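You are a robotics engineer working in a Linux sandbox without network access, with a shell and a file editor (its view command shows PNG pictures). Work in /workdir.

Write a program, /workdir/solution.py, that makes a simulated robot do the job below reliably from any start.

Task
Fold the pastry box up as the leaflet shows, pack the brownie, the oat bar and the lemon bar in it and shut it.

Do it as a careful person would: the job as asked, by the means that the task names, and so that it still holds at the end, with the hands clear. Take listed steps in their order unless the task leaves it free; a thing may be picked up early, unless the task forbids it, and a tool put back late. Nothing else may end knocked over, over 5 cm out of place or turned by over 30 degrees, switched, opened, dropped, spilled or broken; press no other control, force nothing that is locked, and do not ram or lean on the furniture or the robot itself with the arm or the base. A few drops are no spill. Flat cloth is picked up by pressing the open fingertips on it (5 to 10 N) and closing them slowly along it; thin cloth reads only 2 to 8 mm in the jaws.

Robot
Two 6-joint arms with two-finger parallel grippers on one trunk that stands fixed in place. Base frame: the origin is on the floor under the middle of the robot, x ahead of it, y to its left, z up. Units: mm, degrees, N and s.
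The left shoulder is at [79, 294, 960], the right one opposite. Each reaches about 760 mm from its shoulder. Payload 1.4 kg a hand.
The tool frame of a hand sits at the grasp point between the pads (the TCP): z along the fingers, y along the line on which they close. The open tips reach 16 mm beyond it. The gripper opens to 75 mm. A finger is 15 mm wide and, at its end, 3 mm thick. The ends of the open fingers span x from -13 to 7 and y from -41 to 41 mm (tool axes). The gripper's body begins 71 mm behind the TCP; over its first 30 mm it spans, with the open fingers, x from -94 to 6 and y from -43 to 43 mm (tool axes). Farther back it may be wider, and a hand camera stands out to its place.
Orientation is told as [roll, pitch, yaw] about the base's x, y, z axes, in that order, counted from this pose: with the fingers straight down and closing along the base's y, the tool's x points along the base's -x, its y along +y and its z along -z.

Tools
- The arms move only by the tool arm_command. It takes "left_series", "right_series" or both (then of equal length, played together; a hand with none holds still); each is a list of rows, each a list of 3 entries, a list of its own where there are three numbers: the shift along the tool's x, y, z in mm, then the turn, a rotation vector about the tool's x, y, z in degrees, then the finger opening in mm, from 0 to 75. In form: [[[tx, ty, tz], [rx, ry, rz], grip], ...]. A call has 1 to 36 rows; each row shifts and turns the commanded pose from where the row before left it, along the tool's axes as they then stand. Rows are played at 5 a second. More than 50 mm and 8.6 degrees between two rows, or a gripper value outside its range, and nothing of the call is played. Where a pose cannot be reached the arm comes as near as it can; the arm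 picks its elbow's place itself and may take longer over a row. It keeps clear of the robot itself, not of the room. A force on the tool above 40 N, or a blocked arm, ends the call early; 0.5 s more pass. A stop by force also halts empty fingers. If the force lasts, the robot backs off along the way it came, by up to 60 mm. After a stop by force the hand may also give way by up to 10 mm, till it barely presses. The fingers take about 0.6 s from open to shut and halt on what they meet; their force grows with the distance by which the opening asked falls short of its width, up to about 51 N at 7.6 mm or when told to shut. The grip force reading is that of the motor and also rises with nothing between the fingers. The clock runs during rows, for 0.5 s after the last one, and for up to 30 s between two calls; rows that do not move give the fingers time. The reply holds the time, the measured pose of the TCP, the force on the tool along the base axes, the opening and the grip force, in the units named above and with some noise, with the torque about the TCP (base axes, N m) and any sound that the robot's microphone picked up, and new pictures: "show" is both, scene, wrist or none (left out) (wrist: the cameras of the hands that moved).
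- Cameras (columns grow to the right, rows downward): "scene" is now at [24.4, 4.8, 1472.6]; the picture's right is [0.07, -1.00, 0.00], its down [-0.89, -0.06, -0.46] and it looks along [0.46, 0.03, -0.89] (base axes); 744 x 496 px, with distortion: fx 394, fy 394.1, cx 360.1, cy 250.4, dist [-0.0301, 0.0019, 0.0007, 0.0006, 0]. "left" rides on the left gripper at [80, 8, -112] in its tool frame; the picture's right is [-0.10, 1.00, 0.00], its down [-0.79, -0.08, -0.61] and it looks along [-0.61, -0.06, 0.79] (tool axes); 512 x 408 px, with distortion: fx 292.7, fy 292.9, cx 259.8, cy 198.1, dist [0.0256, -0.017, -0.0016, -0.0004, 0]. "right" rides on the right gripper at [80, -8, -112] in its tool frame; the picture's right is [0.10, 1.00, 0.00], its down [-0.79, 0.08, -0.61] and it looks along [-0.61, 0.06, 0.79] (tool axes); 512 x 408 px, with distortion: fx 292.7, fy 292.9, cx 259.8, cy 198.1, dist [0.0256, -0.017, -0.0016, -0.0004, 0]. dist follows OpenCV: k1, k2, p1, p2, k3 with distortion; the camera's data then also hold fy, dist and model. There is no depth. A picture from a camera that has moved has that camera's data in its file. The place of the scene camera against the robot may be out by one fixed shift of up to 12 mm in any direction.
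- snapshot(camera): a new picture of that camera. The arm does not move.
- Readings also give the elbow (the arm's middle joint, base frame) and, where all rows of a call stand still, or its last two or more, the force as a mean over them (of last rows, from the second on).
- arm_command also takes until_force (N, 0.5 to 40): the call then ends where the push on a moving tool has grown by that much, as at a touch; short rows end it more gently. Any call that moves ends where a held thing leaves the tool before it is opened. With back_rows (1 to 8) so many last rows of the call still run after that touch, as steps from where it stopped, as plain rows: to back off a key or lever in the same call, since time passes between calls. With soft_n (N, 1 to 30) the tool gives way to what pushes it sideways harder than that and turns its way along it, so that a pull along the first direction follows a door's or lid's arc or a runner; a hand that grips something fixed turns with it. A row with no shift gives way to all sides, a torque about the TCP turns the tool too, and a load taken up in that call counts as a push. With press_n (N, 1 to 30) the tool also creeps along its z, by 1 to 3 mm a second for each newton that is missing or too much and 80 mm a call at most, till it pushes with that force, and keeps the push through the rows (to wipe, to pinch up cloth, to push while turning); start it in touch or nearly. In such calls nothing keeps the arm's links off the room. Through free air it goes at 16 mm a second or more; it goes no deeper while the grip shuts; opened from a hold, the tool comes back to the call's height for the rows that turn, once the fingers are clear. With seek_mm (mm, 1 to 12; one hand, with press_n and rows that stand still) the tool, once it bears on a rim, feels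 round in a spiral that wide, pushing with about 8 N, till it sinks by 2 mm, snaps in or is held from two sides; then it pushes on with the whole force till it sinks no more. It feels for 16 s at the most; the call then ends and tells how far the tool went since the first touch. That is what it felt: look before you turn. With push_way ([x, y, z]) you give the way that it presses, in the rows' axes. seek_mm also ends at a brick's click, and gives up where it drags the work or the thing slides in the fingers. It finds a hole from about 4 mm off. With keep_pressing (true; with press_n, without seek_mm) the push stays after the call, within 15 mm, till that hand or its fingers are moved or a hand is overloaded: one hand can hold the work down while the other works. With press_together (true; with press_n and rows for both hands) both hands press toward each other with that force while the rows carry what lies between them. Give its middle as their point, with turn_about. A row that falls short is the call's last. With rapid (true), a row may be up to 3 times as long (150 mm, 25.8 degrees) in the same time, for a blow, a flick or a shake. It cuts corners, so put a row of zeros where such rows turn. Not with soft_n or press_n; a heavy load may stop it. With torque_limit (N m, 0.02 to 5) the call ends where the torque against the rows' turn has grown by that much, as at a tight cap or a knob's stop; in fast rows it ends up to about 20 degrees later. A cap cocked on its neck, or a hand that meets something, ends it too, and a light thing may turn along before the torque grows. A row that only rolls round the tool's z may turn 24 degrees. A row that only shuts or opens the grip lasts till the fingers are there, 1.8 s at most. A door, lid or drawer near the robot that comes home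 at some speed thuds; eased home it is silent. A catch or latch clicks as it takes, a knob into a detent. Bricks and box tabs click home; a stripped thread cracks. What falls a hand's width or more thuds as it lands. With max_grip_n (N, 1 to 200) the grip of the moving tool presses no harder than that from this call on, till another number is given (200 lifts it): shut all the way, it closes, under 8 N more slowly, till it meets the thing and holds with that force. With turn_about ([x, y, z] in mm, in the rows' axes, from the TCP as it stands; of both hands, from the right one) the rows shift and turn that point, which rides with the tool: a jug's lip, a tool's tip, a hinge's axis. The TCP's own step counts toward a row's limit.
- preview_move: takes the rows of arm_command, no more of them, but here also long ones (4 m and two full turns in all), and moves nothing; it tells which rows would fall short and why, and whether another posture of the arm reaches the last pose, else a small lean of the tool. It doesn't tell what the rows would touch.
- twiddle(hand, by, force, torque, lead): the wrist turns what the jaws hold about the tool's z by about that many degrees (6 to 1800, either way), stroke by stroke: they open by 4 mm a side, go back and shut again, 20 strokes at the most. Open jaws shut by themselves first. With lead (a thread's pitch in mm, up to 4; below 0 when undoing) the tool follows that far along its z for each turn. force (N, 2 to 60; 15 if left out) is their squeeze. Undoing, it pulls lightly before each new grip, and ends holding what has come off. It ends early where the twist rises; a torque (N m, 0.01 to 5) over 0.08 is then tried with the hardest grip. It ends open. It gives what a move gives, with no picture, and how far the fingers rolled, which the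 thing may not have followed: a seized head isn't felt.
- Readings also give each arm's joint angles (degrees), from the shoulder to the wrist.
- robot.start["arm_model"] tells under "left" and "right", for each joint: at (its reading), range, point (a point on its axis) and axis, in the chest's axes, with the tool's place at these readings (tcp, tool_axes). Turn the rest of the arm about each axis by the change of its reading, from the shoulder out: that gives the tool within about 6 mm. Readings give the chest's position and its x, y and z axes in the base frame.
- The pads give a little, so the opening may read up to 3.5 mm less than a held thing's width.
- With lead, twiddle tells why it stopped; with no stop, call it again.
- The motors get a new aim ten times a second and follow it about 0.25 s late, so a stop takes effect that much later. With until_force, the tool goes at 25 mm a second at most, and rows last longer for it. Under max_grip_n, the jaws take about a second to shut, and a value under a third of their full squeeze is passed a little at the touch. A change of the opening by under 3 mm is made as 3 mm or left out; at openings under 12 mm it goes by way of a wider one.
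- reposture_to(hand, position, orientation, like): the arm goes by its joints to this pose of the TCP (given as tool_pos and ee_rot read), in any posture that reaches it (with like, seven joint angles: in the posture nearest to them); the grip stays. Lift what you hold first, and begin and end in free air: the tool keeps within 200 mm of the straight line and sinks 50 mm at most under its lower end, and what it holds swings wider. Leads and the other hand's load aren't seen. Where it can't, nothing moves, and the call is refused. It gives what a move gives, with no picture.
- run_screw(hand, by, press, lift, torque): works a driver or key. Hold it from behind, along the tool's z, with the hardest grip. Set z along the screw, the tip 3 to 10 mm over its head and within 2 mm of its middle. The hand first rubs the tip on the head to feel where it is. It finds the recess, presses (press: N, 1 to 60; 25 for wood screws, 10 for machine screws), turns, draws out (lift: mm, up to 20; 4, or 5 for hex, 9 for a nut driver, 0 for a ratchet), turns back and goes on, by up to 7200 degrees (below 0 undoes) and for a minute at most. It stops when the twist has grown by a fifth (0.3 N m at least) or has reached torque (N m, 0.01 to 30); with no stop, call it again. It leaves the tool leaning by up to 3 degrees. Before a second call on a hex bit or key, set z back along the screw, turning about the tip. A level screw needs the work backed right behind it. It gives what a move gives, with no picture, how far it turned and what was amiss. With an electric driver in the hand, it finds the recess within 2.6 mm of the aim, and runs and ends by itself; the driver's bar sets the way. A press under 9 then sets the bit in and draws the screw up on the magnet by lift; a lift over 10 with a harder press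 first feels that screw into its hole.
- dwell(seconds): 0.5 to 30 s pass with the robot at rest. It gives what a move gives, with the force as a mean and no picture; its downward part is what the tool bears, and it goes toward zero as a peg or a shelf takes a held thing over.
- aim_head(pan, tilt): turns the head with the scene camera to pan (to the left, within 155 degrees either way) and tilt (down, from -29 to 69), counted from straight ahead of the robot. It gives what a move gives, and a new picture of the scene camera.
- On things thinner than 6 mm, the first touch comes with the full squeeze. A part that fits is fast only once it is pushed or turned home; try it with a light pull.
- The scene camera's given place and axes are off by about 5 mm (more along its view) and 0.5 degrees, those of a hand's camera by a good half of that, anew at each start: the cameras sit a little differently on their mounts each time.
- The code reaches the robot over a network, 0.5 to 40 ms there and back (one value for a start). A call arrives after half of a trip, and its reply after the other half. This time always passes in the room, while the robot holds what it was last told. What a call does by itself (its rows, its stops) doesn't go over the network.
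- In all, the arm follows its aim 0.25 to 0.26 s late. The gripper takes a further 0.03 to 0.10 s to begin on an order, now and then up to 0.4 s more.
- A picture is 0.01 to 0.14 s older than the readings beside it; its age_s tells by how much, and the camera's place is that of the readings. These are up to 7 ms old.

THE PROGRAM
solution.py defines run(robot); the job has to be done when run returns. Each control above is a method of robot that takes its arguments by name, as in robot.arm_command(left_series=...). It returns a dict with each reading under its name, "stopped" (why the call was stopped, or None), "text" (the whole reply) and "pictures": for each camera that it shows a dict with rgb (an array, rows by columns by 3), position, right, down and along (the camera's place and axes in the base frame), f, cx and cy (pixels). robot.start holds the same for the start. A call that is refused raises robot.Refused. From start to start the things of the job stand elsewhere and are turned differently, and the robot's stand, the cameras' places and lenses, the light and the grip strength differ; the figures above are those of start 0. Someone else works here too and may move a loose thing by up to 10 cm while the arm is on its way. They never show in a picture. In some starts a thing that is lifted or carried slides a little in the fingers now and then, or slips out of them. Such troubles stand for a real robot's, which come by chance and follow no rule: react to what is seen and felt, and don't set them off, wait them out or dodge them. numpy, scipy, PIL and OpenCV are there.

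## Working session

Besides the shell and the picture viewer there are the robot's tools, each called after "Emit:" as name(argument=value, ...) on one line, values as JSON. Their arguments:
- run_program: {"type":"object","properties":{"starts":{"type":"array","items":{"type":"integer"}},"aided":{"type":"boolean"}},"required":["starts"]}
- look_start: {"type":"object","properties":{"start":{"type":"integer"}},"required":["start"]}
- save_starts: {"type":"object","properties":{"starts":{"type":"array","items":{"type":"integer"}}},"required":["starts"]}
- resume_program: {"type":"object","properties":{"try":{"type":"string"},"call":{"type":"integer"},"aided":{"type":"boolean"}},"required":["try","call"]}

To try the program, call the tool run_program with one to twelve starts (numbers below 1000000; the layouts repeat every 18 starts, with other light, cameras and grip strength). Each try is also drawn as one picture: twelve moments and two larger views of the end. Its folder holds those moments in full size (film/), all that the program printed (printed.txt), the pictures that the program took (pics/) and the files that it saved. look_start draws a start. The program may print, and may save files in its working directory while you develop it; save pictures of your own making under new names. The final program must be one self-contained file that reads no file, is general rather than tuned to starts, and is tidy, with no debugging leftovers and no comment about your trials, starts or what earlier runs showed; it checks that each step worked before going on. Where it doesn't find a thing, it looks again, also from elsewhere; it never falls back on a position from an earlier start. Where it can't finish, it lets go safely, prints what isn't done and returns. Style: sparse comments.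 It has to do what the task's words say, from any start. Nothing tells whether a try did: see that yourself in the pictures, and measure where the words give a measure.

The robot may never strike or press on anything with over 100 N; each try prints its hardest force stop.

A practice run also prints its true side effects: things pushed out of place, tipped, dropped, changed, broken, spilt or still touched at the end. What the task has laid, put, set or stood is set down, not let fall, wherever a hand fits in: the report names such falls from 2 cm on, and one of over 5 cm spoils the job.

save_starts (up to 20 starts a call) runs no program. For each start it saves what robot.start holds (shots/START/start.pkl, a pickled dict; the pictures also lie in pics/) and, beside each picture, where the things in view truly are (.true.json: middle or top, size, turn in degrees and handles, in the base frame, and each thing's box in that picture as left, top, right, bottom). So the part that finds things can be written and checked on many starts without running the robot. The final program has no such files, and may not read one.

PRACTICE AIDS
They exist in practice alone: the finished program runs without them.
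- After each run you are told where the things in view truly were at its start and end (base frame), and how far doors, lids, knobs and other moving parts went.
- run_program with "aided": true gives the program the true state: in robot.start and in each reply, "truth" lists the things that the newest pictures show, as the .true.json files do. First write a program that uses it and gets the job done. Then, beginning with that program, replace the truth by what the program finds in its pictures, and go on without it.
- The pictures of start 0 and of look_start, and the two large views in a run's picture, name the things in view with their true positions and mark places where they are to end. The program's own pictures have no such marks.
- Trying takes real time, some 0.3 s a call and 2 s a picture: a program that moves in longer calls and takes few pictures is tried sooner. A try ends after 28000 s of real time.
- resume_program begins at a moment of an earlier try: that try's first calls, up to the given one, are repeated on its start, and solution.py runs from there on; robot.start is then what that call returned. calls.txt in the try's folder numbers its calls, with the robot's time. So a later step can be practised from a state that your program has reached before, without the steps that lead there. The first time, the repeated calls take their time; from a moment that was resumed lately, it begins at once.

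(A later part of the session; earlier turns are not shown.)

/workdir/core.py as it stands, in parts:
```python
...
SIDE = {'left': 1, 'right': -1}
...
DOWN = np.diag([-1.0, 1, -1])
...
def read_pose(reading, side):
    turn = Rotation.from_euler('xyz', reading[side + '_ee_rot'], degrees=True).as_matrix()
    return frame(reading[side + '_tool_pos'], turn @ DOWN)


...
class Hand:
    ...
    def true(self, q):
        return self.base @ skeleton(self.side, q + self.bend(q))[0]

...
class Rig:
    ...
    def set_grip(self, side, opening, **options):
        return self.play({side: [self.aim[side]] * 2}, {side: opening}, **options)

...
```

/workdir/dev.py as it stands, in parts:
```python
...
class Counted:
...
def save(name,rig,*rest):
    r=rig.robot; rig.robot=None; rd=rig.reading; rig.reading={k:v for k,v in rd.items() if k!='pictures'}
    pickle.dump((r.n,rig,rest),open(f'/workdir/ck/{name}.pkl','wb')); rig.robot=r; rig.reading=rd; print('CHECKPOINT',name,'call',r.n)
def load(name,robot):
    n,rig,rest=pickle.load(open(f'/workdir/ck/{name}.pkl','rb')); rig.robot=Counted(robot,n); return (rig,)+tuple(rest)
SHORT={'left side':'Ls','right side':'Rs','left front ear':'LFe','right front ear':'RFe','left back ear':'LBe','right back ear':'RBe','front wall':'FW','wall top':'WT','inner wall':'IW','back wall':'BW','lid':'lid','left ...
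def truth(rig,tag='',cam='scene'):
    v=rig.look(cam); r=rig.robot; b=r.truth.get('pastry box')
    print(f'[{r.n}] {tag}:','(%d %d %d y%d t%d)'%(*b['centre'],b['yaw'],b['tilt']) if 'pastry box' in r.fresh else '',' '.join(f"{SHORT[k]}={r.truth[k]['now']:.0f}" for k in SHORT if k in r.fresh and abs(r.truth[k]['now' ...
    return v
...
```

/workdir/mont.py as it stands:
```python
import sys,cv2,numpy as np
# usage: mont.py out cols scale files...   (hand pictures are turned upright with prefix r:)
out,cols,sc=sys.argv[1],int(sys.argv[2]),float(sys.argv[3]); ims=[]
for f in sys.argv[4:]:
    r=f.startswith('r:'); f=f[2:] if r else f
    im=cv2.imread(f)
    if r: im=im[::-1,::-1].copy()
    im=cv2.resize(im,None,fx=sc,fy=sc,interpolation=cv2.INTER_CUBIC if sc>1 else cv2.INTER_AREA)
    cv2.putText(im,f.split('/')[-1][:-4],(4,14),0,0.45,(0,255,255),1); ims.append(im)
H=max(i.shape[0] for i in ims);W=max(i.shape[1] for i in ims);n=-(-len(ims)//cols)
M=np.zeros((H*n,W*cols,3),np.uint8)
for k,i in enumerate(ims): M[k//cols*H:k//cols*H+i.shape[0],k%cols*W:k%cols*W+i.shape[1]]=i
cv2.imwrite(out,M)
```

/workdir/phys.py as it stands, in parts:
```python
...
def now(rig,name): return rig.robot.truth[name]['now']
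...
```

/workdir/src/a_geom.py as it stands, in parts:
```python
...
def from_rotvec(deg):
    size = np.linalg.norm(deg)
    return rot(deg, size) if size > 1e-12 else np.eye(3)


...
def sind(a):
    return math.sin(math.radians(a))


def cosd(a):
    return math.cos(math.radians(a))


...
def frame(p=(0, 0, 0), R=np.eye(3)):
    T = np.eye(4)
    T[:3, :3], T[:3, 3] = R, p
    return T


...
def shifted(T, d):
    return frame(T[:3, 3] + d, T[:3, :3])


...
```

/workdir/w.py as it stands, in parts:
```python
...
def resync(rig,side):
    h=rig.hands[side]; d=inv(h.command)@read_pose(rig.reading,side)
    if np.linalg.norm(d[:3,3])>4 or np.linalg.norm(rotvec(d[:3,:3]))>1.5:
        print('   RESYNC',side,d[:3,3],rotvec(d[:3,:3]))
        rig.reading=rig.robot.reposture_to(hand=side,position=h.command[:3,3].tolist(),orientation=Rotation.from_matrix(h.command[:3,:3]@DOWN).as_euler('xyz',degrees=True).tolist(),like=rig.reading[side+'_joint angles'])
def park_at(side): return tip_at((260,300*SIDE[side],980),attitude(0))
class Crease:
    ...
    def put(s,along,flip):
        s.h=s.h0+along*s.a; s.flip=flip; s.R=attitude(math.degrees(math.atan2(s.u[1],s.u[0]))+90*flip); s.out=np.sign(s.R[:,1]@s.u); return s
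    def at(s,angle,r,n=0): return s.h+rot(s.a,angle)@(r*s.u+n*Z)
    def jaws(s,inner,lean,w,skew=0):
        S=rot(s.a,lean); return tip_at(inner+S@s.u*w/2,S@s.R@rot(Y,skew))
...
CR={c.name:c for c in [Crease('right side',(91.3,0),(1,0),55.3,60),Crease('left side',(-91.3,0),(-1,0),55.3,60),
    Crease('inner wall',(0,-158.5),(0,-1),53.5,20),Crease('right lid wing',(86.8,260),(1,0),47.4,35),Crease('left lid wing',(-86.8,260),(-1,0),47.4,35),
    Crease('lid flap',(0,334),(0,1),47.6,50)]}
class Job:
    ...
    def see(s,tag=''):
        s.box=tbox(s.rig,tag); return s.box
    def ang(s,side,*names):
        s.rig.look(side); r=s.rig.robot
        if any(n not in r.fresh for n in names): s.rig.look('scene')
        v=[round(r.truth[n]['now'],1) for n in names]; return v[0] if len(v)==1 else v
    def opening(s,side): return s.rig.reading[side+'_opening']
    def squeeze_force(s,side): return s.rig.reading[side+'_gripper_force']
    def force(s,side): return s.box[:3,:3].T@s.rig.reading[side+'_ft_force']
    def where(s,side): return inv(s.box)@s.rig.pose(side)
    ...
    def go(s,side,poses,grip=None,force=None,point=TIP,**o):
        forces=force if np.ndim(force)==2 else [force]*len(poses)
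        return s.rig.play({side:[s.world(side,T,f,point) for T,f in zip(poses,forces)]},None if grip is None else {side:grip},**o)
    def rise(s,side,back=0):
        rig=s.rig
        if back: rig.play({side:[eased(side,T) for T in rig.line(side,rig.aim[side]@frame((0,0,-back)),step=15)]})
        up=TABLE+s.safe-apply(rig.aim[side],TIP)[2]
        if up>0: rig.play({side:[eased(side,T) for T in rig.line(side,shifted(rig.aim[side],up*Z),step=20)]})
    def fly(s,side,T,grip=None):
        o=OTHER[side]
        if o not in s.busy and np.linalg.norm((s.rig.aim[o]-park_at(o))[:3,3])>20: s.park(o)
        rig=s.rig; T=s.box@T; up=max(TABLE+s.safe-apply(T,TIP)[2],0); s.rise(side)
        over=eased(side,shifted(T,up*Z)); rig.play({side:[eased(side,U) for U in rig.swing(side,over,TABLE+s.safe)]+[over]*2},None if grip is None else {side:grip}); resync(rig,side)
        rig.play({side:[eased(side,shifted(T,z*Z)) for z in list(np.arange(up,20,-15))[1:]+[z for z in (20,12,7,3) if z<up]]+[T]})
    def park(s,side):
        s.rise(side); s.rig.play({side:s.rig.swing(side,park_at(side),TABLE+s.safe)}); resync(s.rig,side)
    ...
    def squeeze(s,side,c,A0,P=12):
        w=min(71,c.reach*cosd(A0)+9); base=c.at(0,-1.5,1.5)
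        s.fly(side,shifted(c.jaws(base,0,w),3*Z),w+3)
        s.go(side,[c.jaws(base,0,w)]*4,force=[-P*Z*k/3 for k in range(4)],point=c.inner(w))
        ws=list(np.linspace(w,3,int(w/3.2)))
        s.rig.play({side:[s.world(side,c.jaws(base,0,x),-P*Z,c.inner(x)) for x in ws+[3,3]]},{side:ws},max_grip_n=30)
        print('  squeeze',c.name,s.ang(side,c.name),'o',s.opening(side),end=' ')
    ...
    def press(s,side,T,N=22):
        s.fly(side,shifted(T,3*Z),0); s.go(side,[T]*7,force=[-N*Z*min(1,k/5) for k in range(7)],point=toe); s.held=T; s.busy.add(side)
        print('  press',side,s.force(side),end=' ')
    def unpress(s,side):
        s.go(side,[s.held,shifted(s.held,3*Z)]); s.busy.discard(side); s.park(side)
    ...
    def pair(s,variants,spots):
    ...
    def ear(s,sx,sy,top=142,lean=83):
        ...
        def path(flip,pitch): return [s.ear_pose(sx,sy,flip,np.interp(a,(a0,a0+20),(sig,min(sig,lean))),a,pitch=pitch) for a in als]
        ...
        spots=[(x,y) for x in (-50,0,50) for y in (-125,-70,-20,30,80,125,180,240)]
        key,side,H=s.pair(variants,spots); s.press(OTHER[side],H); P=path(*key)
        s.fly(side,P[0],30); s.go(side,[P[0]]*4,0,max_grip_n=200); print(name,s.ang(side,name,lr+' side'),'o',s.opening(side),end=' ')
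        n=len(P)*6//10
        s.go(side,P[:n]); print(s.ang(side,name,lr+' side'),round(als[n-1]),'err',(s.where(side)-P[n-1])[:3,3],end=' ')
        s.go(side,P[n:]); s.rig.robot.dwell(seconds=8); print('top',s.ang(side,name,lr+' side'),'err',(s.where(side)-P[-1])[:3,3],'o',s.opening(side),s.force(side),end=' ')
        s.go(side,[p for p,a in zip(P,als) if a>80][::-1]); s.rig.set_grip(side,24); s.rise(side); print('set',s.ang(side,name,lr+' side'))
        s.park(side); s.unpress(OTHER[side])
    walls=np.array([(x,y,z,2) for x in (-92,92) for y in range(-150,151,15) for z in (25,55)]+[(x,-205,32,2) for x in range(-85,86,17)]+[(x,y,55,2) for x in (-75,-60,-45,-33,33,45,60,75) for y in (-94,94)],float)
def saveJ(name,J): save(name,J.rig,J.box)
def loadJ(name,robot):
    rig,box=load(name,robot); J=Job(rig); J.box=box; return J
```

Emit:
resume_program(try="046_start15", call=243, aided=true)

```text
start 15: the program crashed; ended at 484 s after 1 calls; force stops 0; side effects: none; picture: runs/047_start15/film.png
truly, at the start (base frame, mm): pastry box middle [379.0, -87.0, 741.0], turned 9.0 degrees; brownie middle [605.0, -350.0, 752.0], turned 143.0 degrees; pastry box inside top [378.0, -85.0, 743.0], turned 9.0 degrees; oat bar middle [507.0, -350.0, 751.0], turned 73.0 degrees; lemon bar middle [574.0, -503.0, 750.0], turned -17.0 degrees; pastry box left back ear middle [242.0, 17.0, 741.0], turned to 0.0 degrees (shut 90.0, open 0.0); pastry box back wall middle [360.0, 36.0, 741.0], turned to -0.0 degrees (shut 90.0, open 0.0); pastry box left side middle [261.0, -104.0, 741.0], turned to -0.0 degrees (shut 90.0, open 0.0); pastry box left lid wing middle [234.0, 141.0, 741.0], turned to 0.0 degrees (shut 90.0, open 0.0); pastry box lid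 middle [342.0, 154.0, 741.0], turned to 0.0 degrees (shut 90.0, open 0.0); pastry box right back ear middle [478.0, 53.0, 741.0], turned to 0.0 degrees (shut 90.0, open 0.0); pastry box inner wall middle [406.0, -270.0, 741.0], turned to -0.0 degrees (shut 90.0, open 0.0); pastry box left front ear middle [279.0, -226.0, 741.0], turned to -0.0 degrees (shut 90.0, open 0.0); pastry box right side middle [496.0, -69.0, 741.0], turned to 0.0 degrees (shut 90.0, open 0.0); pastry box wall top middle [402.0, -240.0, 741.0], turned to -0.0 degrees (shut 90.0, open 0.0); pastry box front wall middle [397.0, -209.0, 741.0], turned to -0.0 degrees (shut 90.0, open 0.0)
truly, at the end (base frame, mm): pastry box middle [401.0, -53.0, 742.0], turned 7.0 degrees; brownie middle [605.0, -350.0, 752.0], turned 143.0 degrees; pastry box inside top [401.0, -51.0, 743.0], turned 7.0 degrees; oat bar middle [507.0, -350.0, 751.0], turned 73.0 degrees; lemon bar middle [574.0, -503.0, 750.0], turned -17.0 degrees; pastry box left front ear middle [321.0, -187.0, 769.0], turned to -1.4 degrees (shut 90.0, open 0.0); pastry box lid flap middle [356.0, 302.0, 742.0], turned to 0.8 degrees (shut 90.0, open 0.0); pastry box left lid wing middle [262.0, 178.0, 742.0], turned to 1.2 degrees (shut 90.0, open 0.0); pastry box lid middle [370.0, 188.0, 741.0], turned to 0.3 degrees (shut 90.0, open 0.0); pastry box inner wall middle [423.0, -232.0, 757.0], turned to 34.7 degrees (shut 90.0, open 0.0); pastry box wall top middle [420.0, -207.0, 742.0], turned to 0.0 degrees (shut 90.0, open 0.0); pastry box front wall middle [416.0, -176.0, 742.0], turned to 0.3 degrees (shut 90.0, open 0.0); pastry box left side middle [307.0, -65.0, 769.0], turned to 83.0 degrees (shut 90.0, open 0.0); pastry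 box left back ear middle [291.0, 57.0, 769.0], turned to -1.0 degrees (shut 90.0, open 0.0); pastry box right lid wing middle [478.0, 206.0, 742.0], turned to 1.1 degrees (shut 90.0, open 0.0); pastry box back wall middle [385.0, 70.0, 742.0], turned to -0.4 degrees (shut 90.0, open 0.0)
truly, parts that move: pastry box left back ear turns from 90 (shut) to 0 (open) degrees: 0 at the start, -11.7 to 1 on the way, -1 at the end; pastry box back wall turns from 90 (shut) to 0 (open) degrees: -0 at the start, -1.8 to 0.9 on the way, -0.4 at the end; pastry box left side turns from 90 (shut) to 0 (open) degrees: -0 at the start, -0 to 140.4 on the way, 83 at the end; pastry box left lid wing turns from 90 (shut) to 0 (open) degrees: 0 at the start, 0 to 1.2 on the way, 1.2 at the end; pastry box lid turns from 90 (shut) to 0 (open) degrees: 0 at the start, 0 to 0.3 on the way, 0.3 at the end; pastry box right back ear turns from 90 (shut) to 0 (open) degrees: 0 at the start, -9.6 to 0 on the way, -9.6 at the end; pastry box inner wall turns from 90 (shut) to 0 (open) degrees: -0 at the start, -0 to 35.2 on the way, 34.7 at the end; pastry box left front ear turns from 90 (shut) to 0 (open) degrees: -0 at the start, -11.7 to 0.2 on the way, -1.4 at the end
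[244] : (401 -53 742 y7 t0) Ls=83 LFe=-1 LBe=-1 IW=35 Lw=1 Rw=1 flap=1
Traceback (most recent call last):
  File "solution.py", line 5, in run
    for sx,sy in ((1,-1),(-1,-1),(1,1),(-1,1)): J.ear(sx,sy)
                                                ~~~~~^^^^^^^
  File "/workdir/w.py", line 223, in ear
    sig,a0=now(s.rig,lr+' side'),now(s.rig,name)
           ~~~^^^^^^^^^^^^^^^^^^
  File "/workdir/phys.py", line 15, in now
    def now(rig,name): return rig.robot.truth[name]['now']
                              ~~~~~~~~~~~~~~~^^^^^^
KeyError: 'right side'
```

```bash
cd /workdir && python3 - <<'E'
s=open('dev.py').read()
s=s.replace("pickle.dump((r.n,rig,rest)","rig.old=r.truth; pickle.dump((r.n,rig,rest)")
s=s.replace("rig.robot=Counted(robot,n); return","rig.robot=Counted(robot,n); rig.robot.truth.update(getattr(rig,'old',{})); return")
open('dev.py','w').write(s)
E
cat > solution.py <<'E'
import sys; sys.path.insert(0,'/workdir')
from w import *
def run(robot):
    J=loadJ('sides',robot); J.rig.robot.truth['right side']={'now':85.5}
    for sx,sy in ((1,-1),(-1,-1),(1,1),(-1,1)): J.ear(sx,sy)
    J.see(); saveJ('ears',J)
E
```

```text
(no output)
```

Emit:
resume_program(try="046_start15", call=243, aided=true)

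```text
start 15: the program crashed; ended at 484 s after 1 calls; force stops 0; side effects: none; picture: runs/048_start15/film.png
truly, at the start (base frame, mm): pastry box middle [379.0, -87.0, 741.0], turned 9.0 degrees; brownie middle [605.0, -350.0, 752.0], turned 143.0 degrees; pastry box inside top [378.0, -85.0, 743.0], turned 9.0 degrees; oat bar middle [507.0, -350.0, 751.0], turned 73.0 degrees; lemon bar middle [574.0, -503.0, 750.0], turned -17.0 degrees; pastry box left back ear middle [242.0, 17.0, 741.0], turned to 0.0 degrees (shut 90.0, open 0.0); pastry box back wall middle [360.0, 36.0, 741.0], turned to -0.0 degrees (shut 90.0, open 0.0); pastry box left side middle [261.0, -104.0, 741.0], turned to -0.0 degrees (shut 90.0, open 0.0); pastry box left lid wing middle [234.0, 141.0, 741.0], turned to 0.0 degrees (shut 90.0, open 0.0); pastry box lid middle [342.0, 154.0, 741.0], turned to 0.0 degrees (shut 90.0, open 0.0); pastry box right back ear middle [478.0, 53.0, 741.0], turned to 0.0 degrees (shut 90.0, open 0.0); pastry box inner wall middle [406.0, -270.0, 741.0], turned to -0.0 degrees (shut 90.0, open 0.0); pastry box left front ear middle [279.0, -226.0, 741.0], turned to -0.0 degrees (shut 90.0, open 0.0); pastry box right side middle [496.0, -69.0, 741.0], turned to 0.0 degrees (shut 90.0, open 0.0); pastry box wall top middle [402.0, -240.0, 741.0], turned to -0.0 degrees (shut 90.0, open 0.0); pastry box front wall middle [397.0, -209.0, 741.0], turned to -0.0 degrees (shut 90.0, open 0.0)
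truly, at the end (base frame, mm): pastry box middle [401.0, -53.0, 742.0], turned 7.0 degrees; brownie middle [605.0, -350.0, 752.0], turned 143.0 degrees; pastry box inside top [401.0, -51.0, 743.0], turned 7.0 degrees; oat bar middle [507.0, -350.0, 751.0], turned 73.0 degrees; lemon bar middle [574.0, -503.0, 750.0], turned -17.0 degrees; pastry box left front ear middle [321.0, -187.0, 769.0], turned to -1.4 degrees (shut 90.0, open 0.0); pastry box lid flap middle [356.0, 302.0, 742.0], turned to 0.8 degrees (shut 90.0, open 0.0); pastry box left lid wing middle [262.0, 178.0, 742.0], turned to 1.2 degrees (shut 90.0, open 0.0); pastry box lid middle [370.0, 188.0, 741.0], turned to 0.3 degrees (shut 90.0, open 0.0); pastry box inner wall middle [423.0, -232.0, 757.0], turned to 34.7 degrees (shut 90.0, open 0.0); pastry box wall top middle [420.0, -207.0, 742.0], turned to 0.0 degrees (shut 90.0, open 0.0); pastry box front wall middle [416.0, -176.0, 742.0], turned to 0.3 degrees (shut 90.0, open 0.0); pastry box left side middle [307.0, -65.0, 769.0], turned to 83.0 degrees (shut 90.0, open 0.0); pastry box left back ear middle [291.0, 57.0, 769.0], turned to -1.0 degrees (shut 90.0, open 0.0); pastry box right lid wing middle [478.0, 206.0, 742.0], turned to 1.1 degrees (shut 90.0, open 0.0); pastry box back wall middle [385.0, 70.0, 742.0], turned to -0.4 degrees (shut 90.0, open 0.0)
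truly, parts that move: pastry box left back ear turns from 90 (shut) to 0 (open) degrees: 0 at the start, -1 to 0 on the way, -1 at the end; pastry box back wall turns from 90 (shut) to 0 (open) degrees: -0 at the start, -0.4 to -0 on the way, -0.4 at the end; pastry box left side turns from 90 (shut) to 0 (open) degrees: -0 at the start, -0 to 83 on the way, 83 at the end; pastry box left lid wing turns from 90 (shut) to 0 (open) degrees: 0 at the start, 0 to 1.2 on the way, 1.2 at the end; pastry box lid turns from 90 (shut) to 0 (open) degrees: 0 at the start, 0 to 0.3 on the way, 0.3 at the end; pastry box right back ear turns from 90 (shut) to 0 (open) degrees: 0 at the start, 0 to 0 on the way, 0 at the end; pastry box inner wall turns from 90 (shut) to 0 (open) degrees: -0 at the start, -0 to 34.7 on the way, 34.7 at the end; pastry box left front ear turns from 90 (shut) to 0 (open) degrees: -0 at the start, -1.4 to -0 on the way, -1.4 at the end
[244] : (401 -53 742 y7 t0) Ls=83 LFe=-1 LBe=-1 IW=35 Lw=1 Rw=1 flap=1
Traceback (most recent call last):
  File "solution.py", line 5, in run
    for sx,sy in ((1,-1),(-1,-1),(1,1),(-1,1)): J.ear(sx,sy)
                                                ~~~~~^^^^^^^
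  File "/workdir/w.py", line 223, in ear
    sig,a0=now(s.rig,lr+' side'),now(s.rig,name)
                                 ~~~^^^^^^^^^^^^
  File "/workdir/phys.py", line 15, in now
    def now(rig,name): return rig.robot.truth[name]['now']
                              ~~~~~~~~~~~~~~~^^^^^^
KeyError: 'right front ear'
```

```bash
cd /workdir && cat > dry.py <<'E'
# dry run of solution.py against a mock with perfect tracking; truth stays as in the checkpoint
import sys,pickle,runpy; sys.path.insert(0,'/workdir')
import dev; from dev import *
st=pickle.load(open('shots/15/start.pkl','rb'))
class Mock:
    Refused=KeyError; start=st
    def init(s,rig):
        s.rig=rig; s.T={k:rig.hands[k].command.copy() for k in SIDE}; s.o={k:rig.hands[k].grip for k in SIDE}; s.rows=0
    def rep(s):
        r={'stopped':None,'text':'','pictures':st['pictures']}
        for k in SIDE:
            T=s.T[k]; r.update({k+'_tool_pos':T[:3,3].tolist(),k+'_ee_rot':Rotation.from_matrix(T[:3,:3]@DOWN).as_euler('xyz',degrees=True).tolist(),k+'_opening':s.o[k],k+'_gripper_force':10,k+'_ft_force':[0,0,0],k+'_joint angles':[0]*7})
        return r
    def arm_command(s,**a):
        for k in SIDE:
            for t,w,g in a.get(k+'_series',[]): s.T[k]=s.T[k]@frame(t,from_rotvec(np.array(w))); s.o[k]=g
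        return s.rep()
    def snapshot(s,camera):
        r=s.rep(); r['truth']=[t for t in s.rig.robot.truth.values() if 'name' in t]; return r
    def __getattr__(s,k): return lambda **a: s.rep()
M=Mock(); _load=dev.load
def load(name,robot):
    out=_load(name,robot); M.init(out[0]); return out
dev.load=load; dev.save=lambda *a: print('(save)',a[0])
runpy.run_path('solution.py')['run'](M)
E
python3 - <<'E'
import sys,json,glob,pickle; sys.path.insert(0,'/workdir')
from w import *
print(glob.glob('runs/046_start15/pics/*true*')[:3])
st=pickle.load(open('shots/15/start.pkl','rb')); print(st.keys())
print(json.load(open(glob.glob('shots/15/pics/*scene.true.json')[0])).__repr__()[:1500])
E
```

```text
[]
dict_keys(['stopped', 'text', 'time', 'left_tool_pos', 'left_ee_rot', 'left_ft_force', 'left_ft_torque', 'left_opening', 'left_gripper_force', 'left_joint angles', 'left_elbow', 'right_tool_pos', 'right_ee_rot', 'right_ft_force', 'right_ft_torque', 'right_opening', 'right_gripper_force', 'right_joint angles', 'right_elbow', 'chest position', 'chest axes', 'head pan, tilt', 'pictures', 'arm_model'])
{'time_s': 0.0, 'things': [{'name': 'pastry box', 'centre': [379.0, -87.0, 741.0], 'size': [183.0, 193.0, 3.0], 'yaw': 9.0, 'tilt': 0, 'foot_top_z': [740.0, 743.0], 'box': [314, 225, 404, 311]}, {'name': 'brownie', 'centre': [605.0, -350.0, 752.0], 'size': [55.0, 55.0, 24.0], 'yaw': 143.0, 'tilt': 0, 'foot_top_z': [740.0, 764.0], 'box': [411, 167, 435, 189]}, {'name': 'pastry box inside', 'top': [378.0, -85.0, 743.0], 'size': [156.0, 156.0], 'yaw': 9.0}, {'name': 'oat bar', 'centre': [507.0, -350.0, 751.0], 'size': [85.0, 45.0, 22.0], 'yaw': 73.0, 'tilt': 0, 'foot_top_z': [740.0, 762.0], 'box': [419, 196, 451, 213]}, {'name': 'lemon bar', 'centre': [574.0, -503.0, 750.0], 'size':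 [70.0, 45.0, 21.0], 'yaw': -17.0, 'tilt': 0, 'foot_top_z': [740.0, 761.0], 'box': [465, 167, 485, 189]}, {'name': 'pastry box left back ear', 'centre': [242.0, 17.0, 741.0], 'handles': [[250.0, 41.0, 741.0]], 'moves': 'turns', 'axis': [0.99, 0.15, 0.0], 'pivot': [246.0, -12.0, 741.0], 'now': 0.0, 'shut_open': [90.0, 0.0], 'box': [309, 311, 340, 336]}, {'name': 'pastry box back wall', 'centre': [360.0, 36.0, 741.0], 'moves': 'turns', 'axis': [0.99, 0.15, 0.0], 'pivot': [364.0, 9.0, 741.0], 'now': -0.0, 'shut_open': [90.0, 0.0], 'box': [295, 263, 331, 319]}, {'name': 'pastry box left side', 'centre': [261.0, -104.0, 741.0], 'moves': 'turns', 'axis': [-0.15, 0.99, 0.0], 'pivot': [288.0, -100.0, 741.0], 'now': -0.0, 'shut_open': [90.0, 0.0], 'box': [332, 282, 412, 331]}, {'name': 'pastry box left lid win
```

```bash
cd /workdir && python3 - <<'E'
import sys,pickle; sys.path.insert(0,'/workdir')
from w import *
n,rig,rest=pickle.load(open('ck/sides.pkl','rb'))
A={k:0.0 for k in SHORT}; A.update({'right side':85.5,'left side':83,'inner wall':34.7,'right front ear':-10,'right back ear':-9.6,'left front ear':-1.4,'left back ear':-1})
rig.old={k:{'now':v} for k,v in A.items()}
pickle.dump((n,rig,rest),open('ck/sides.pkl','wb'))
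E
cat >> dry.py <<'E'
E
python3 - <<'E'
s=open('/workdir/dry.py').read()
s=s.replace("runpy.run_path(","import w; w.Job.see=lambda s,tag='': s.box\nw.Job.ang=lambda s,side,*n: s.rig.robot.truth[n[0]]['now'] if len(n)==1 else [s.rig.robot.truth[k]['now'] for k in n]\nrunpy.run_path(")
s=s.replace("out=_load(name,robot); M.init(out[0]); return out","out=_load(name,robot); M.init(out[0]); out[0].robot.fresh=list(SHORT); return out")
open('/workdir/dry.py','w').write(s)
E
cd /workdir; python3 dry.py
```

```text
  pair (1, 0) right 47 ((0, 125), 30, 0, 77, 76, 22)
  press left [0. 0. 0.] right front ear [-10, 85.5] o 0.0 [-10, 85.5] 78 err [-0. -0.  0.] top [-10, 85.5] err [-0. -0. -0.] o 0.0 [0. 0. 0.] set [-10, 85.5]
  pair (-1, 0) right 50 ((0, 125), 0, 50, 70, 109, 11)
  press left [0. 0. 0.] left front ear [-1.4, 83] o 0.0 [-1.4, 83] 82 err [-0. -0. -0.] top [-1.4, 83] err [-0. -0. -0.] o 0.0 [0. 0. 0.] set [-1.4, 83]
  pair (1, -15) left 46 ((0, -125), 0, -50, 61, 141, 20)
  press right [0. 0. 0.] right back ear [-9.6, 85.5] o 0.0 [-9.6, 85.5] 78 err [-0.  0. -0.] top [-9.6, 85.5] err [-0.  0. -0.] o 0.0 [0. 0. 0.] set [-9.6, 85.5]
  pair (-1, -15) right 27 ((50, 240), 0, 0, 73, 135, 40)
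  press left [0. 0. 0.] left back ear [-1, 83] o 0.0 [-1, 83] 82 err [-0. -0. -0.] top [-1, 83] err [-0. -0. -0.] o 0.0 [0. 0. 0.] set [-1, 83]
(save) ears
```

Emit:
resume_program(try="046_start15", call=243, aided=true)

```text
start 15: the program ran to its end; ended at 650 s after 87 calls; force stops 0; side effects: none; picture: runs/049_start15/film.png
truly, at the start (base frame, mm): pastry box middle [379.0, -87.0, 741.0], turned 9.0 degrees; brownie middle [605.0, -350.0, 752.0], turned 143.0 degrees; pastry box inside top [378.0, -85.0, 743.0], turned 9.0 degrees; oat bar middle [507.0, -350.0, 751.0], turned 73.0 degrees; lemon bar middle [574.0, -503.0, 750.0], turned -17.0 degrees; pastry box left back ear middle [242.0, 17.0, 741.0], turned to 0.0 degrees (shut 90.0, open 0.0); pastry box back wall middle [360.0, 36.0, 741.0], turned to -0.0 degrees (shut 90.0, open 0.0); pastry box left side middle [261.0, -104.0, 741.0], turned to -0.0 degrees (shut 90.0, open 0.0); pastry box left lid wing middle [234.0, 141.0, 741.0], turned to 0.0 degrees (shut 90.0, open 0.0); pastry box lid middle [342.0, 154.0, 741.0], turned to 0.0 degrees (shut 90.0, open 0.0); pastry box right back ear middle [478.0, 53.0, 741.0], turned to 0.0 degrees (shut 90.0, open 0.0); pastry box inner wall middle [406.0, -270.0, 741.0], turned to -0.0 degrees (shut 90.0, open 0.0); pastry box left front ear middle [279.0, -226.0, 741.0], turned to -0.0 degrees (shut 90.0, open 0.0); pastry box right side middle [496.0, -69.0, 741.0], turned to 0.0 degrees (shut 90.0, open 0.0); pastry box wall top middle [402.0, -240.0, 741.0], turned to -0.0 degrees (shut 90.0, open 0.0); pastry box front wall middle [397.0, -209.0, 741.0], turned to -0.0 degrees (shut 90.0, open 0.0)
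truly, at the end (base frame, mm): pastry box middle [402.0, -54.0, 742.0], turned 7.0 degrees; brownie middle [605.0, -350.0, 752.0], turned 143.0 degrees; pastry box inside top [402.0, -52.0, 743.0], turned 7.0 degrees; oat bar middle [507.0, -350.0, 751.0], turned 73.0 degrees; lemon bar middle [574.0, -503.0, 750.0], turned -17.0 degrees; pastry box lid flap middle [358.0, 301.0, 742.0], turned to 0.7 degrees (shut 90.0, open 0.0); pastry box left front ear middle [348.0, -158.0, 772.0], turned to 83.0 degrees (shut 90.0, open 0.0); pastry box left lid wing middle [264.0, 178.0, 742.0], turned to 1.2 degrees (shut 90.0, open 0.0); pastry box inner wall middle [424.0, -233.0, 757.0], turned to 34.6 degrees (shut 90.0, open 0.0); pastry box lid middle [372.0, 188.0, 741.0], turned to 0.0 degrees (shut 90.0, open 0.0); pastry box wall top middle [421.0, -208.0, 742.0], turned to 0.1 degrees (shut 90.0, open 0.0); pastry box front wall middle [417.0, -177.0, 742.0], turned to 0.0 degrees (shut 90.0, open 0.0); pastry box left side middle [308.0, -66.0, 769.0], turned to 82.7 degrees (shut 90.0, open 0.0); pastry box right lid wing middle [479.0, 205.0, 742.0], turned to 1.1 degrees (shut 90.0, open 0.0); pastry box right front ear middle [480.0, -142.0, 773.0], turned to 81.6 degrees (shut 90.0, open 0.0); pastry box left back ear middle [324.0, 34.0, 773.0], turned to 82.8 degrees (shut 90.0, open 0.0)
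truly, parts that move: pastry box left back ear turns from 90 (shut) to 0 (open) degrees: 0 at the start, -1 to 141.8 on the way, 82.8 at the end; pastry box back wall turns from 90 (shut) to 0 (open) degrees: -0 at the start, -0.4 to 0.8 on the way, -0 at the end; pastry box left side turns from 90 (shut) to 0 (open) degrees: -0 at the start, -0 to 83.4 on the way, 82.7 at the end; pastry box left lid wing turns from 90 (shut) to 0 (open) degrees: 0 at the start, 0 to 1.2 on the way, 1.2 at the end; pastry box lid turns from 90 (shut) to 0 (open) degrees: 0 at the start, 0 to 0.3 on the way, 0 at the end; pastry box right back ear turns from 90 (shut) to 0 (open) degrees: 0 at the start, -9.6 to 140.7 on the way, 83.2 at the end; pastry box inner wall turns from 90 (shut) to 0 (open) degrees: -0 at the start, -0 to 34.7 on the way, 34.6 at the end; pastry box left front ear turns from 90 (shut) to 0 (open) degrees: -0 at the start, -1.4 to 141.6 on the way, 83 at the end
[244] : (401 -53 742 y7 t0) Ls=83 LFe=-1 LBe=-1 IW=35 Lw=1 Rw=1 flap=1
  pair (1, 0) right 47 ((0, 125), 30, 0, 77, 76, 22)
  press left [-3.3  3.  28.8] right front ear [-10.3, 85.4] o 2.0 [76.4, 83.8] 78 err [3.1 0.2 0.5] top [138.2, 83.4] err [-0.2 -2.9  1.4] o 2.0 [ 3.4 -4.2  4. ] set [81.6, 83.4]
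[265] : (402 -54 742 y7 t0) Ls=83 LFe=-1 RFe=82 LBe=-1 IW=35 Lw=1 Rw=1 flap=1
  pair (-1, 0) right 50 ((0, 125), 0, 50, 69, 111, 11)
  press left [ 0.7  0.3 26.4] left front ear [-1.4, 82.8] o 2.0 [82.0, 83.1] 82 err [-2.1  0.7 -0.8] top [141.6, 83.3] err [-0.8 -1.9  0.4] o 2.0 [ 2.2 -1.8 -0.8] set [83.0, 83.1]
[286] : (402 -54 742 y7 t0) Ls=83 LFe=83 RFe=82 LBe=-1 IW=35 Lw=1 Rw=1 flap=1
  pair (1, -15) left 46 ((0, -125), 0, -50, 61, 141, 20)
  press right [ 1.  -0.4 25.3] right back ear [-9.5, 82.6] o 2.0 [76.8, 82.1] 78 err [-1.1  1.6 -2. ] top [140.7, 82.4] err [-0.2 -0.9 -1.5] o 2.0 [ 3.5 -6.2  1.6] set [83.2, 82.2]
   RESYNC right [0.5 2.5 4.1] [-0.2 -0.3 -0.3]
[308] : (402 -54 742 y7 t0) Ls=83 LFe=83 RFe=82 LBe=-1 IW=35 Lw=1 Rw=1 flap=1
  pair (-1, -15) right 29 ((50, 240), 0, 0, 72, 133, 40)
  press left [ 1.3 -0.6 27.6] left back ear [-0.5, 83.4] o 2.0 [81.6, 82.3] 82 err [ 0.8 -0.7  1.2] top [141.8, 82.6] err [-0.1 -1.5  1.2] o 2.0 [-2.6 -3.3  6.3] set [82.8, 82.7]
   RESYNC left [-3.6  1.4  2. ] [-0.   0.1  0.1]
[330] : (402 -54 742 y7 t0) Ls=83 LFe=83 RFe=82 LBe=83 IW=35 Lw=1 Rw=1 flap=1
CHECKPOINT ears call 330
```

```bash
cd /workdir
python3 - <<'E'
s=open('w.py').read()
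b=s.index("    walls=np.array")
s=s[:b]+'''    def chain(s,c,th,phi,r,n=0):
        d=lambda t: rot(c.a,t)@c.u
        return vec(c.h[0],-96.7,1.5)+55.3*d(th)+6.5*d((th+phi)/2)+r*d(phi)+n*d(phi+90)
    def front_paths(s,c,tilt=-25,rho=(26,34,42)):
        lift=[c.jaws(s.chain(c,t,90,35,1.5),0,3) for t in np.arange(0,90.1,4.5)]
        sweep=[];ws=[];fs=[]
        for phi in np.arange(90,270.1,5):
            p=s.chain(c,90,phi,np.interp(phi,(90,180,250),rho),-3)-1.5*Z-1.5*Y; lean=np.interp(phi,(100,150,185,235),(0,tilt,tilt,0))
            w=(p[1]+98.2)/cosd(lean); w+=np.clip((p[2]+w*sind(lean)-50)*2.5,0,25)+max(0,150-phi)/3
            sweep.append(c.jaws(p,lean,min(w,72))); ws.append(min(w,72))
        first=[shifted(sweep[0],-d*Y-0.12*d*Z) for d in np.arange(90,0,-8)]
        return lift,first+sweep,[ws[0]]*len(first)+ws
    def front(s):
        c=CR['inner wall']; s.see(); variants=[]; N=('front wall','wall top','inner wall')
        for flip in (1,-1):
            for along in (0,-15,15):
                lift,sweep,ws=s.front_paths(c.put(along,flip))
                path=[c.jaws(c.at(0,0),0,50),lift[-1],sweep[0],sweep[25],sweep[-1]]
                variants+=[((along,flip),side,path,[50,3,60,50,10],abs(along)/10) for side in SIDE]
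        key,side,H=s.pair(variants,[(x,y) for x in (-45,0,45) for y in (20,40,60)]); c.put(*key); s.press(OTHER[side],H)
        lift,sweep,ws=s.front_paths(c)
        s.squeeze(side,c,now(s.rig,'inner wall'))
        s.go(side,[c.jaws(c.at(90,r,3),0,6) for r in (3,8,15,25,35)],6); s.go(side,[lift[0]]*4,0,max_grip_n=200)
        s.go(side,lift[:11]); print('45:',s.ang(side,*N),end=' ')
        s.go(side,lift[11:]); s.rig.robot.dwell(seconds=6); print('90:',s.ang(side,*N),'err',(s.where(side)-lift[-1])[:3,3],end=' ')
        s.go(side,lift[:10:-1]); s.rig.set_grip(side,50); s.safe=140; s.rise(side); print('set',s.ang(side,*N)); saveJ('fw',s); print(side,key)
        s.sweep(side,c)
    def sweep(s,side,c):
        N=('front wall','wall top','inner wall'); lift,sweep,ws=s.front_paths(c); s.safe=140
        s.fly(side,sweep[0],ws[0]); last=0
        for n in (13,19,24,28,32,36,42,len(sweep)):
            s.go(side,sweep[last:n],ws[last:n]); last=n
            print('  ',90+5*(n-13),s.ang(side,*N),'err',(s.where(side)-sweep[n-1])[:3,3],'o',s.opening(side),round(ws[n-1],1),'g',s.squeeze_force(side),s.force(side))
        s.go(side,[sweep[-1]]*4,4); print('  shut',s.ang(side,*N),s.opening(side),s.squeeze_force(side))
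        s.rig.set_grip(side,24); print('  open',s.ang(side,*N)); s.safe=95; s.park(side); s.unpress(OTHER[side])
'''+s[b:]
s=s.replace("def saveJ(name,J): save(name,J.rig,J.box)","def saveJ(name,J): save(name,J.rig,J.box,{k:v for k,v in J.__dict__.items() if k in ('busy','held','safe')})")
s=s.replace("rig,box=load(name,robot); J=Job(rig); J.box=box; return J","rig,box,*d=load(name,robot); J=Job(rig); J.box=box; J.__dict__.update(*d); return J")
open('w.py','w').write(s)
E
cat > solution.py <<'E'
import sys; sys.path.insert(0,'/workdir')
from w import *
def run(robot):
    J=loadJ('ears',robot)
    J.front()
    J.see(); saveJ('tray',J)
E
python3 dry.py
```

```text
  pair (0, 1) right 52 ((0, 60), 30, 0, 59, 95, 10)
  press left [0. 0. 0.]   squeeze inner wall 34.6 o 3.0 45: [0.0, 0.1, 34.6] 90: [0.0, 0.1, 34.6] err [-0. -0. -0.] set [0.0, 0.1, 34.6]
(save) fw
right (0, 1)
   90 [0.0, 0.1, 34.6] err [-0. -0. -0.] o 42.0 42.0 g 10 [0. 0. 0.]
   120 [0.0, 0.1, 34.6] err [-0. -0. -0.] o 48.624568728369944 48.6 g 10 [0. 0. 0.]
   145 [0.0, 0.1, 34.6] err [-0. -0. -0.] o 55.440259132628874 55.4 g 10 [0. 0. 0.]
   165 [0.0, 0.1, 34.6] err [-0. -0. -0.] o 52.35622298756325 52.4 g 10 [0. 0. 0.]
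   185 [0.0, 0.1, 34.6] err [-0. -0. -0.] o 43.576414470580225 43.6 g 10 [0. 0. 0.]
   205 [0.0, 0.1, 34.6] err [-0. -0. -0.] o 41.570287976066616 41.6 g 10 [0. 0. 0.]
   235 [0.0, 0.1, 34.6] err [-0. -0. -0.] o 31.76355274858689 31.8 g 10 [0. 0. 0.]
   270 [0.0, 0.1, 34.6] err [-0. -0. -0.] o 9.500000000000014 9.5 g 10 [0. 0. 0.]
  shut [0.0, 0.1, 34.6] 4.0 10
  open [0.0, 0.1, 34.6]
(save) tray
```

Emit:
resume_program(try="049_start15", call=330, aided=true)

```text
start 15: the program ran to its end; ended at 718 s after 50 calls; force stops 0; side effects: none; picture: runs/050_start15/film.png
truly, at the start (base frame, mm): pastry box middle [379.0, -87.0, 741.0], turned 9.0 degrees; brownie middle [605.0, -350.0, 752.0], turned 143.0 degrees; pastry box inside top [378.0, -85.0, 743.0], turned 9.0 degrees; oat bar middle [507.0, -350.0, 751.0], turned 73.0 degrees; lemon bar middle [574.0, -503.0, 750.0], turned -17.0 degrees; pastry box left back ear middle [242.0, 17.0, 741.0], turned to 0.0 degrees (shut 90.0, open 0.0); pastry box back wall middle [360.0, 36.0, 741.0], turned to -0.0 degrees (shut 90.0, open 0.0); pastry box left side middle [261.0, -104.0, 741.0], turned to -0.0 degrees (shut 90.0, open 0.0); pastry box left lid wing middle [234.0, 141.0, 741.0], turned to 0.0 degrees (shut 90.0, open 0.0); pastry box lid middle [342.0, 154.0, 741.0], turned to 0.0 degrees (shut 90.0, open 0.0); pastry box right back ear middle [478.0, 53.0, 741.0], turned to 0.0 degrees (shut 90.0, open 0.0); pastry box inner wall middle [406.0, -270.0, 741.0], turned to -0.0 degrees (shut 90.0, open 0.0); pastry box left front ear middle [279.0, -226.0, 741.0], turned to -0.0 degrees (shut 90.0, open 0.0); pastry box right side middle [496.0, -69.0, 741.0], turned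 to 0.0 degrees (shut 90.0, open 0.0); pastry box wall top middle [402.0, -240.0, 741.0], turned to -0.0 degrees (shut 90.0, open 0.0); pastry box front wall middle [397.0, -209.0, 741.0], turned to -0.0 degrees (shut 90.0, open 0.0)
truly, at the end (base frame, mm): pastry box middle [404.0, -58.0, 741.0], turned 7.0 degrees; brownie middle [605.0, -350.0, 752.0], turned 143.0 degrees; pastry box inside top [403.0, -56.0, 743.0], turned 7.0 degrees; oat bar middle [507.0, -350.0, 751.0], turned 73.0 degrees; lemon bar middle [574.0, -503.0, 750.0], turned -17.0 degrees; pastry box lid flap middle [361.0, 297.0, 742.0], turned to 0.7 degrees (shut 90.0, open 0.0); pastry box inner wall middle [417.0, -171.0, 810.0], turned to 69.8 degrees (shut 90.0, open 0.0); pastry box left front ear middle [350.0, -161.0, 772.0], turned to 83.8 degrees (shut 90.0, open 0.0); pastry box left lid wing middle [266.0, 174.0, 742.0], turned to 1.2 degrees (shut 90.0, open 0.0); pastry box wall top middle [419.0, -189.0, 788.0], turned to 14.2 degrees (shut 90.0, open 0.0); pastry box lid middle [375.0, 184.0, 742.0], turned to -0.0 degrees (shut 90.0, open 0.0); pastry box front wall middle [417.0, -171.0, 763.0], turned to 51.7 degrees (shut 90.0, open 0.0); pastry box left side middle [310.0, -69.0, 769.0], turned to 83.4 degrees (shut 90.0, open 0.0); pastry box right front ear middle [479.0, -146.0, 771.0], turned to 84.1 degrees (shut 90.0, open 0.0); pastry box right lid wing middle [482.0, 200.0, 742.0], turned to 1.1 degrees (shut 90.0, open 0.0); pastry box left back ear middle [327.0, 30.0, 772.0], turned to 82.8 degrees (shut 90.0, open 0.0)
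truly, parts that move: pastry box left back ear turns from 90 (shut) to 0 (open) degrees: 0 at the start, -1 to 141.8 on the way, 82.8 at the end; pastry box back wall turns from 90 (shut) to 0 (open) degrees: -0 at the start, -0.4 to 5.1 on the way, 0 at the end; pastry box left side turns from 90 (shut) to 0 (open) degrees: -0 at the start, -0 to 86.8 on the way, 83.4 at the end; pastry box left lid wing turns from 90 (shut) to 0 (open) degrees: 0 at the start, 0 to 1.2 on the way, 1.2 at the end; pastry box lid turns from 90 (shut) to 0 (open) degrees: 0 at the start, 0 to 0.3 on the way, -0 at the end; pastry box right back ear turns from 90 (shut) to 0 (open) degrees: 0 at the start, -9.6 to 140.7 on the way, 83 at the end; pastry box inner wall turns from 90 (shut) to 0 (open) degrees: -0 at the start, -0 to 124.5 on the way, 69.8 at the end; pastry box left front ear turns from 90 (shut) to 0 (open) degrees: -0 at the start, -1.4 to 141.6 on the way, 83.8 at the end
[331] : (402 -54 742 y7 t0) Ls=83 LFe=83 RFe=82 LBe=83 IW=35 Lw=1 Rw=1 flap=1
  pair (0, 1) right 52 ((0, 60), 30, 0, 59, 95, 10)
  press left [-2.4  2.6 26.4]   squeeze inner wall 69.2 o 16.7   [340] stopped stopped in row 3 (right hand): the held thing left the tool; the commanded pose is now the measured one
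45: [43.0, 3.3, 39.9] 90: [75.9, -2.4, 14.5] err [-1.6 -9.  -0.6] set [41.5, 0.5, 31.7]
CHECKPOINT fw call 351
right (0, 1)
   90 [70.1, 4.8, 50.3] err [ 0.2 -2.7  1.1] o 41.7 42.0 g 0.0 [-3.2 -1.4  0.6]
   120 [79.8, 5.1, 50.9] err [ 0.3 -3.3  0.6] o 48.5 48.6 g 0.1 [ 1.1 -0.6 -0.3]
   145 [89.6, 5.4, 53.3] err [0.  0.7 2.3] o 54.4 55.4 g 0.7 [ 2.2 -1.3  2.2]
   165 [90.7, 9.5, 64.2] err [-0.3 -0.9  2.7] o 52.4 52.4 g 0.1 [-0.3 -2.2  1.1]
   185 [91.9, 12.4, 75.9] err [-0.3 -0.2  4.4] o 44.7 43.6 g 0.1 [-0.7 -2.4  3.4]
   205 [91.8, 10.2, 89.0] err [-0.8 -0.3  9. ] o 42.5 41.6 g 4.2 [-1.3 -5.8 12.7]
   235 [91.2, 1.0, 105.4] err [-4.9  0.8 17.8] o 38.1 31.8 g 30.5 [ 4.7 -5.2 32.3]
   270 [89.8, 23.4, 120.7] err [-5.1  0.9 20.4] o 19.2 9.5 g 48.7 [ 1.8 -1.3 36.9]
  shut [90.0, 31.5, 122.9] 15.8 30.3
  open [90.4, 32.6, 124.5]
  [374] stopped stopped in row 5 (right hand): the held thing left the tool; the commanded pose is now the measured one
   RESYNC left [-1.3 -2.3 20.1] [ 6.6 -7.1 -0.4]
[380] : (404 -58 741 y7 t0) Ls=83 LFe=84 RFe=84 LBe=83 FW=52 WT=14 IW=70 Lw=1 Rw=1 flap=1
CHECKPOINT tray call 380
```

```bash
cd /workdir && P=runs/050_start15/pics; ls $P | grep png | tail -18 | tr '\n' ' '; python3 mont.py v/a.png 4 0.9 $(ls $P/*right.png | tail -14 | sed -n '1p;3p;4p;7p;9p;11p;12p;14p' | sed 's/^/r:/')
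```

```text
386_scene.png 387_scene.png 395_right.png 400_right.png 403_right.png 408_right.png 412_right.png 414_right.png 416_right.png 418_right.png 420_right.png 422_right.png 424_right.png 426_right.png 428_right.png 430_right.png 437_scene.png 
```

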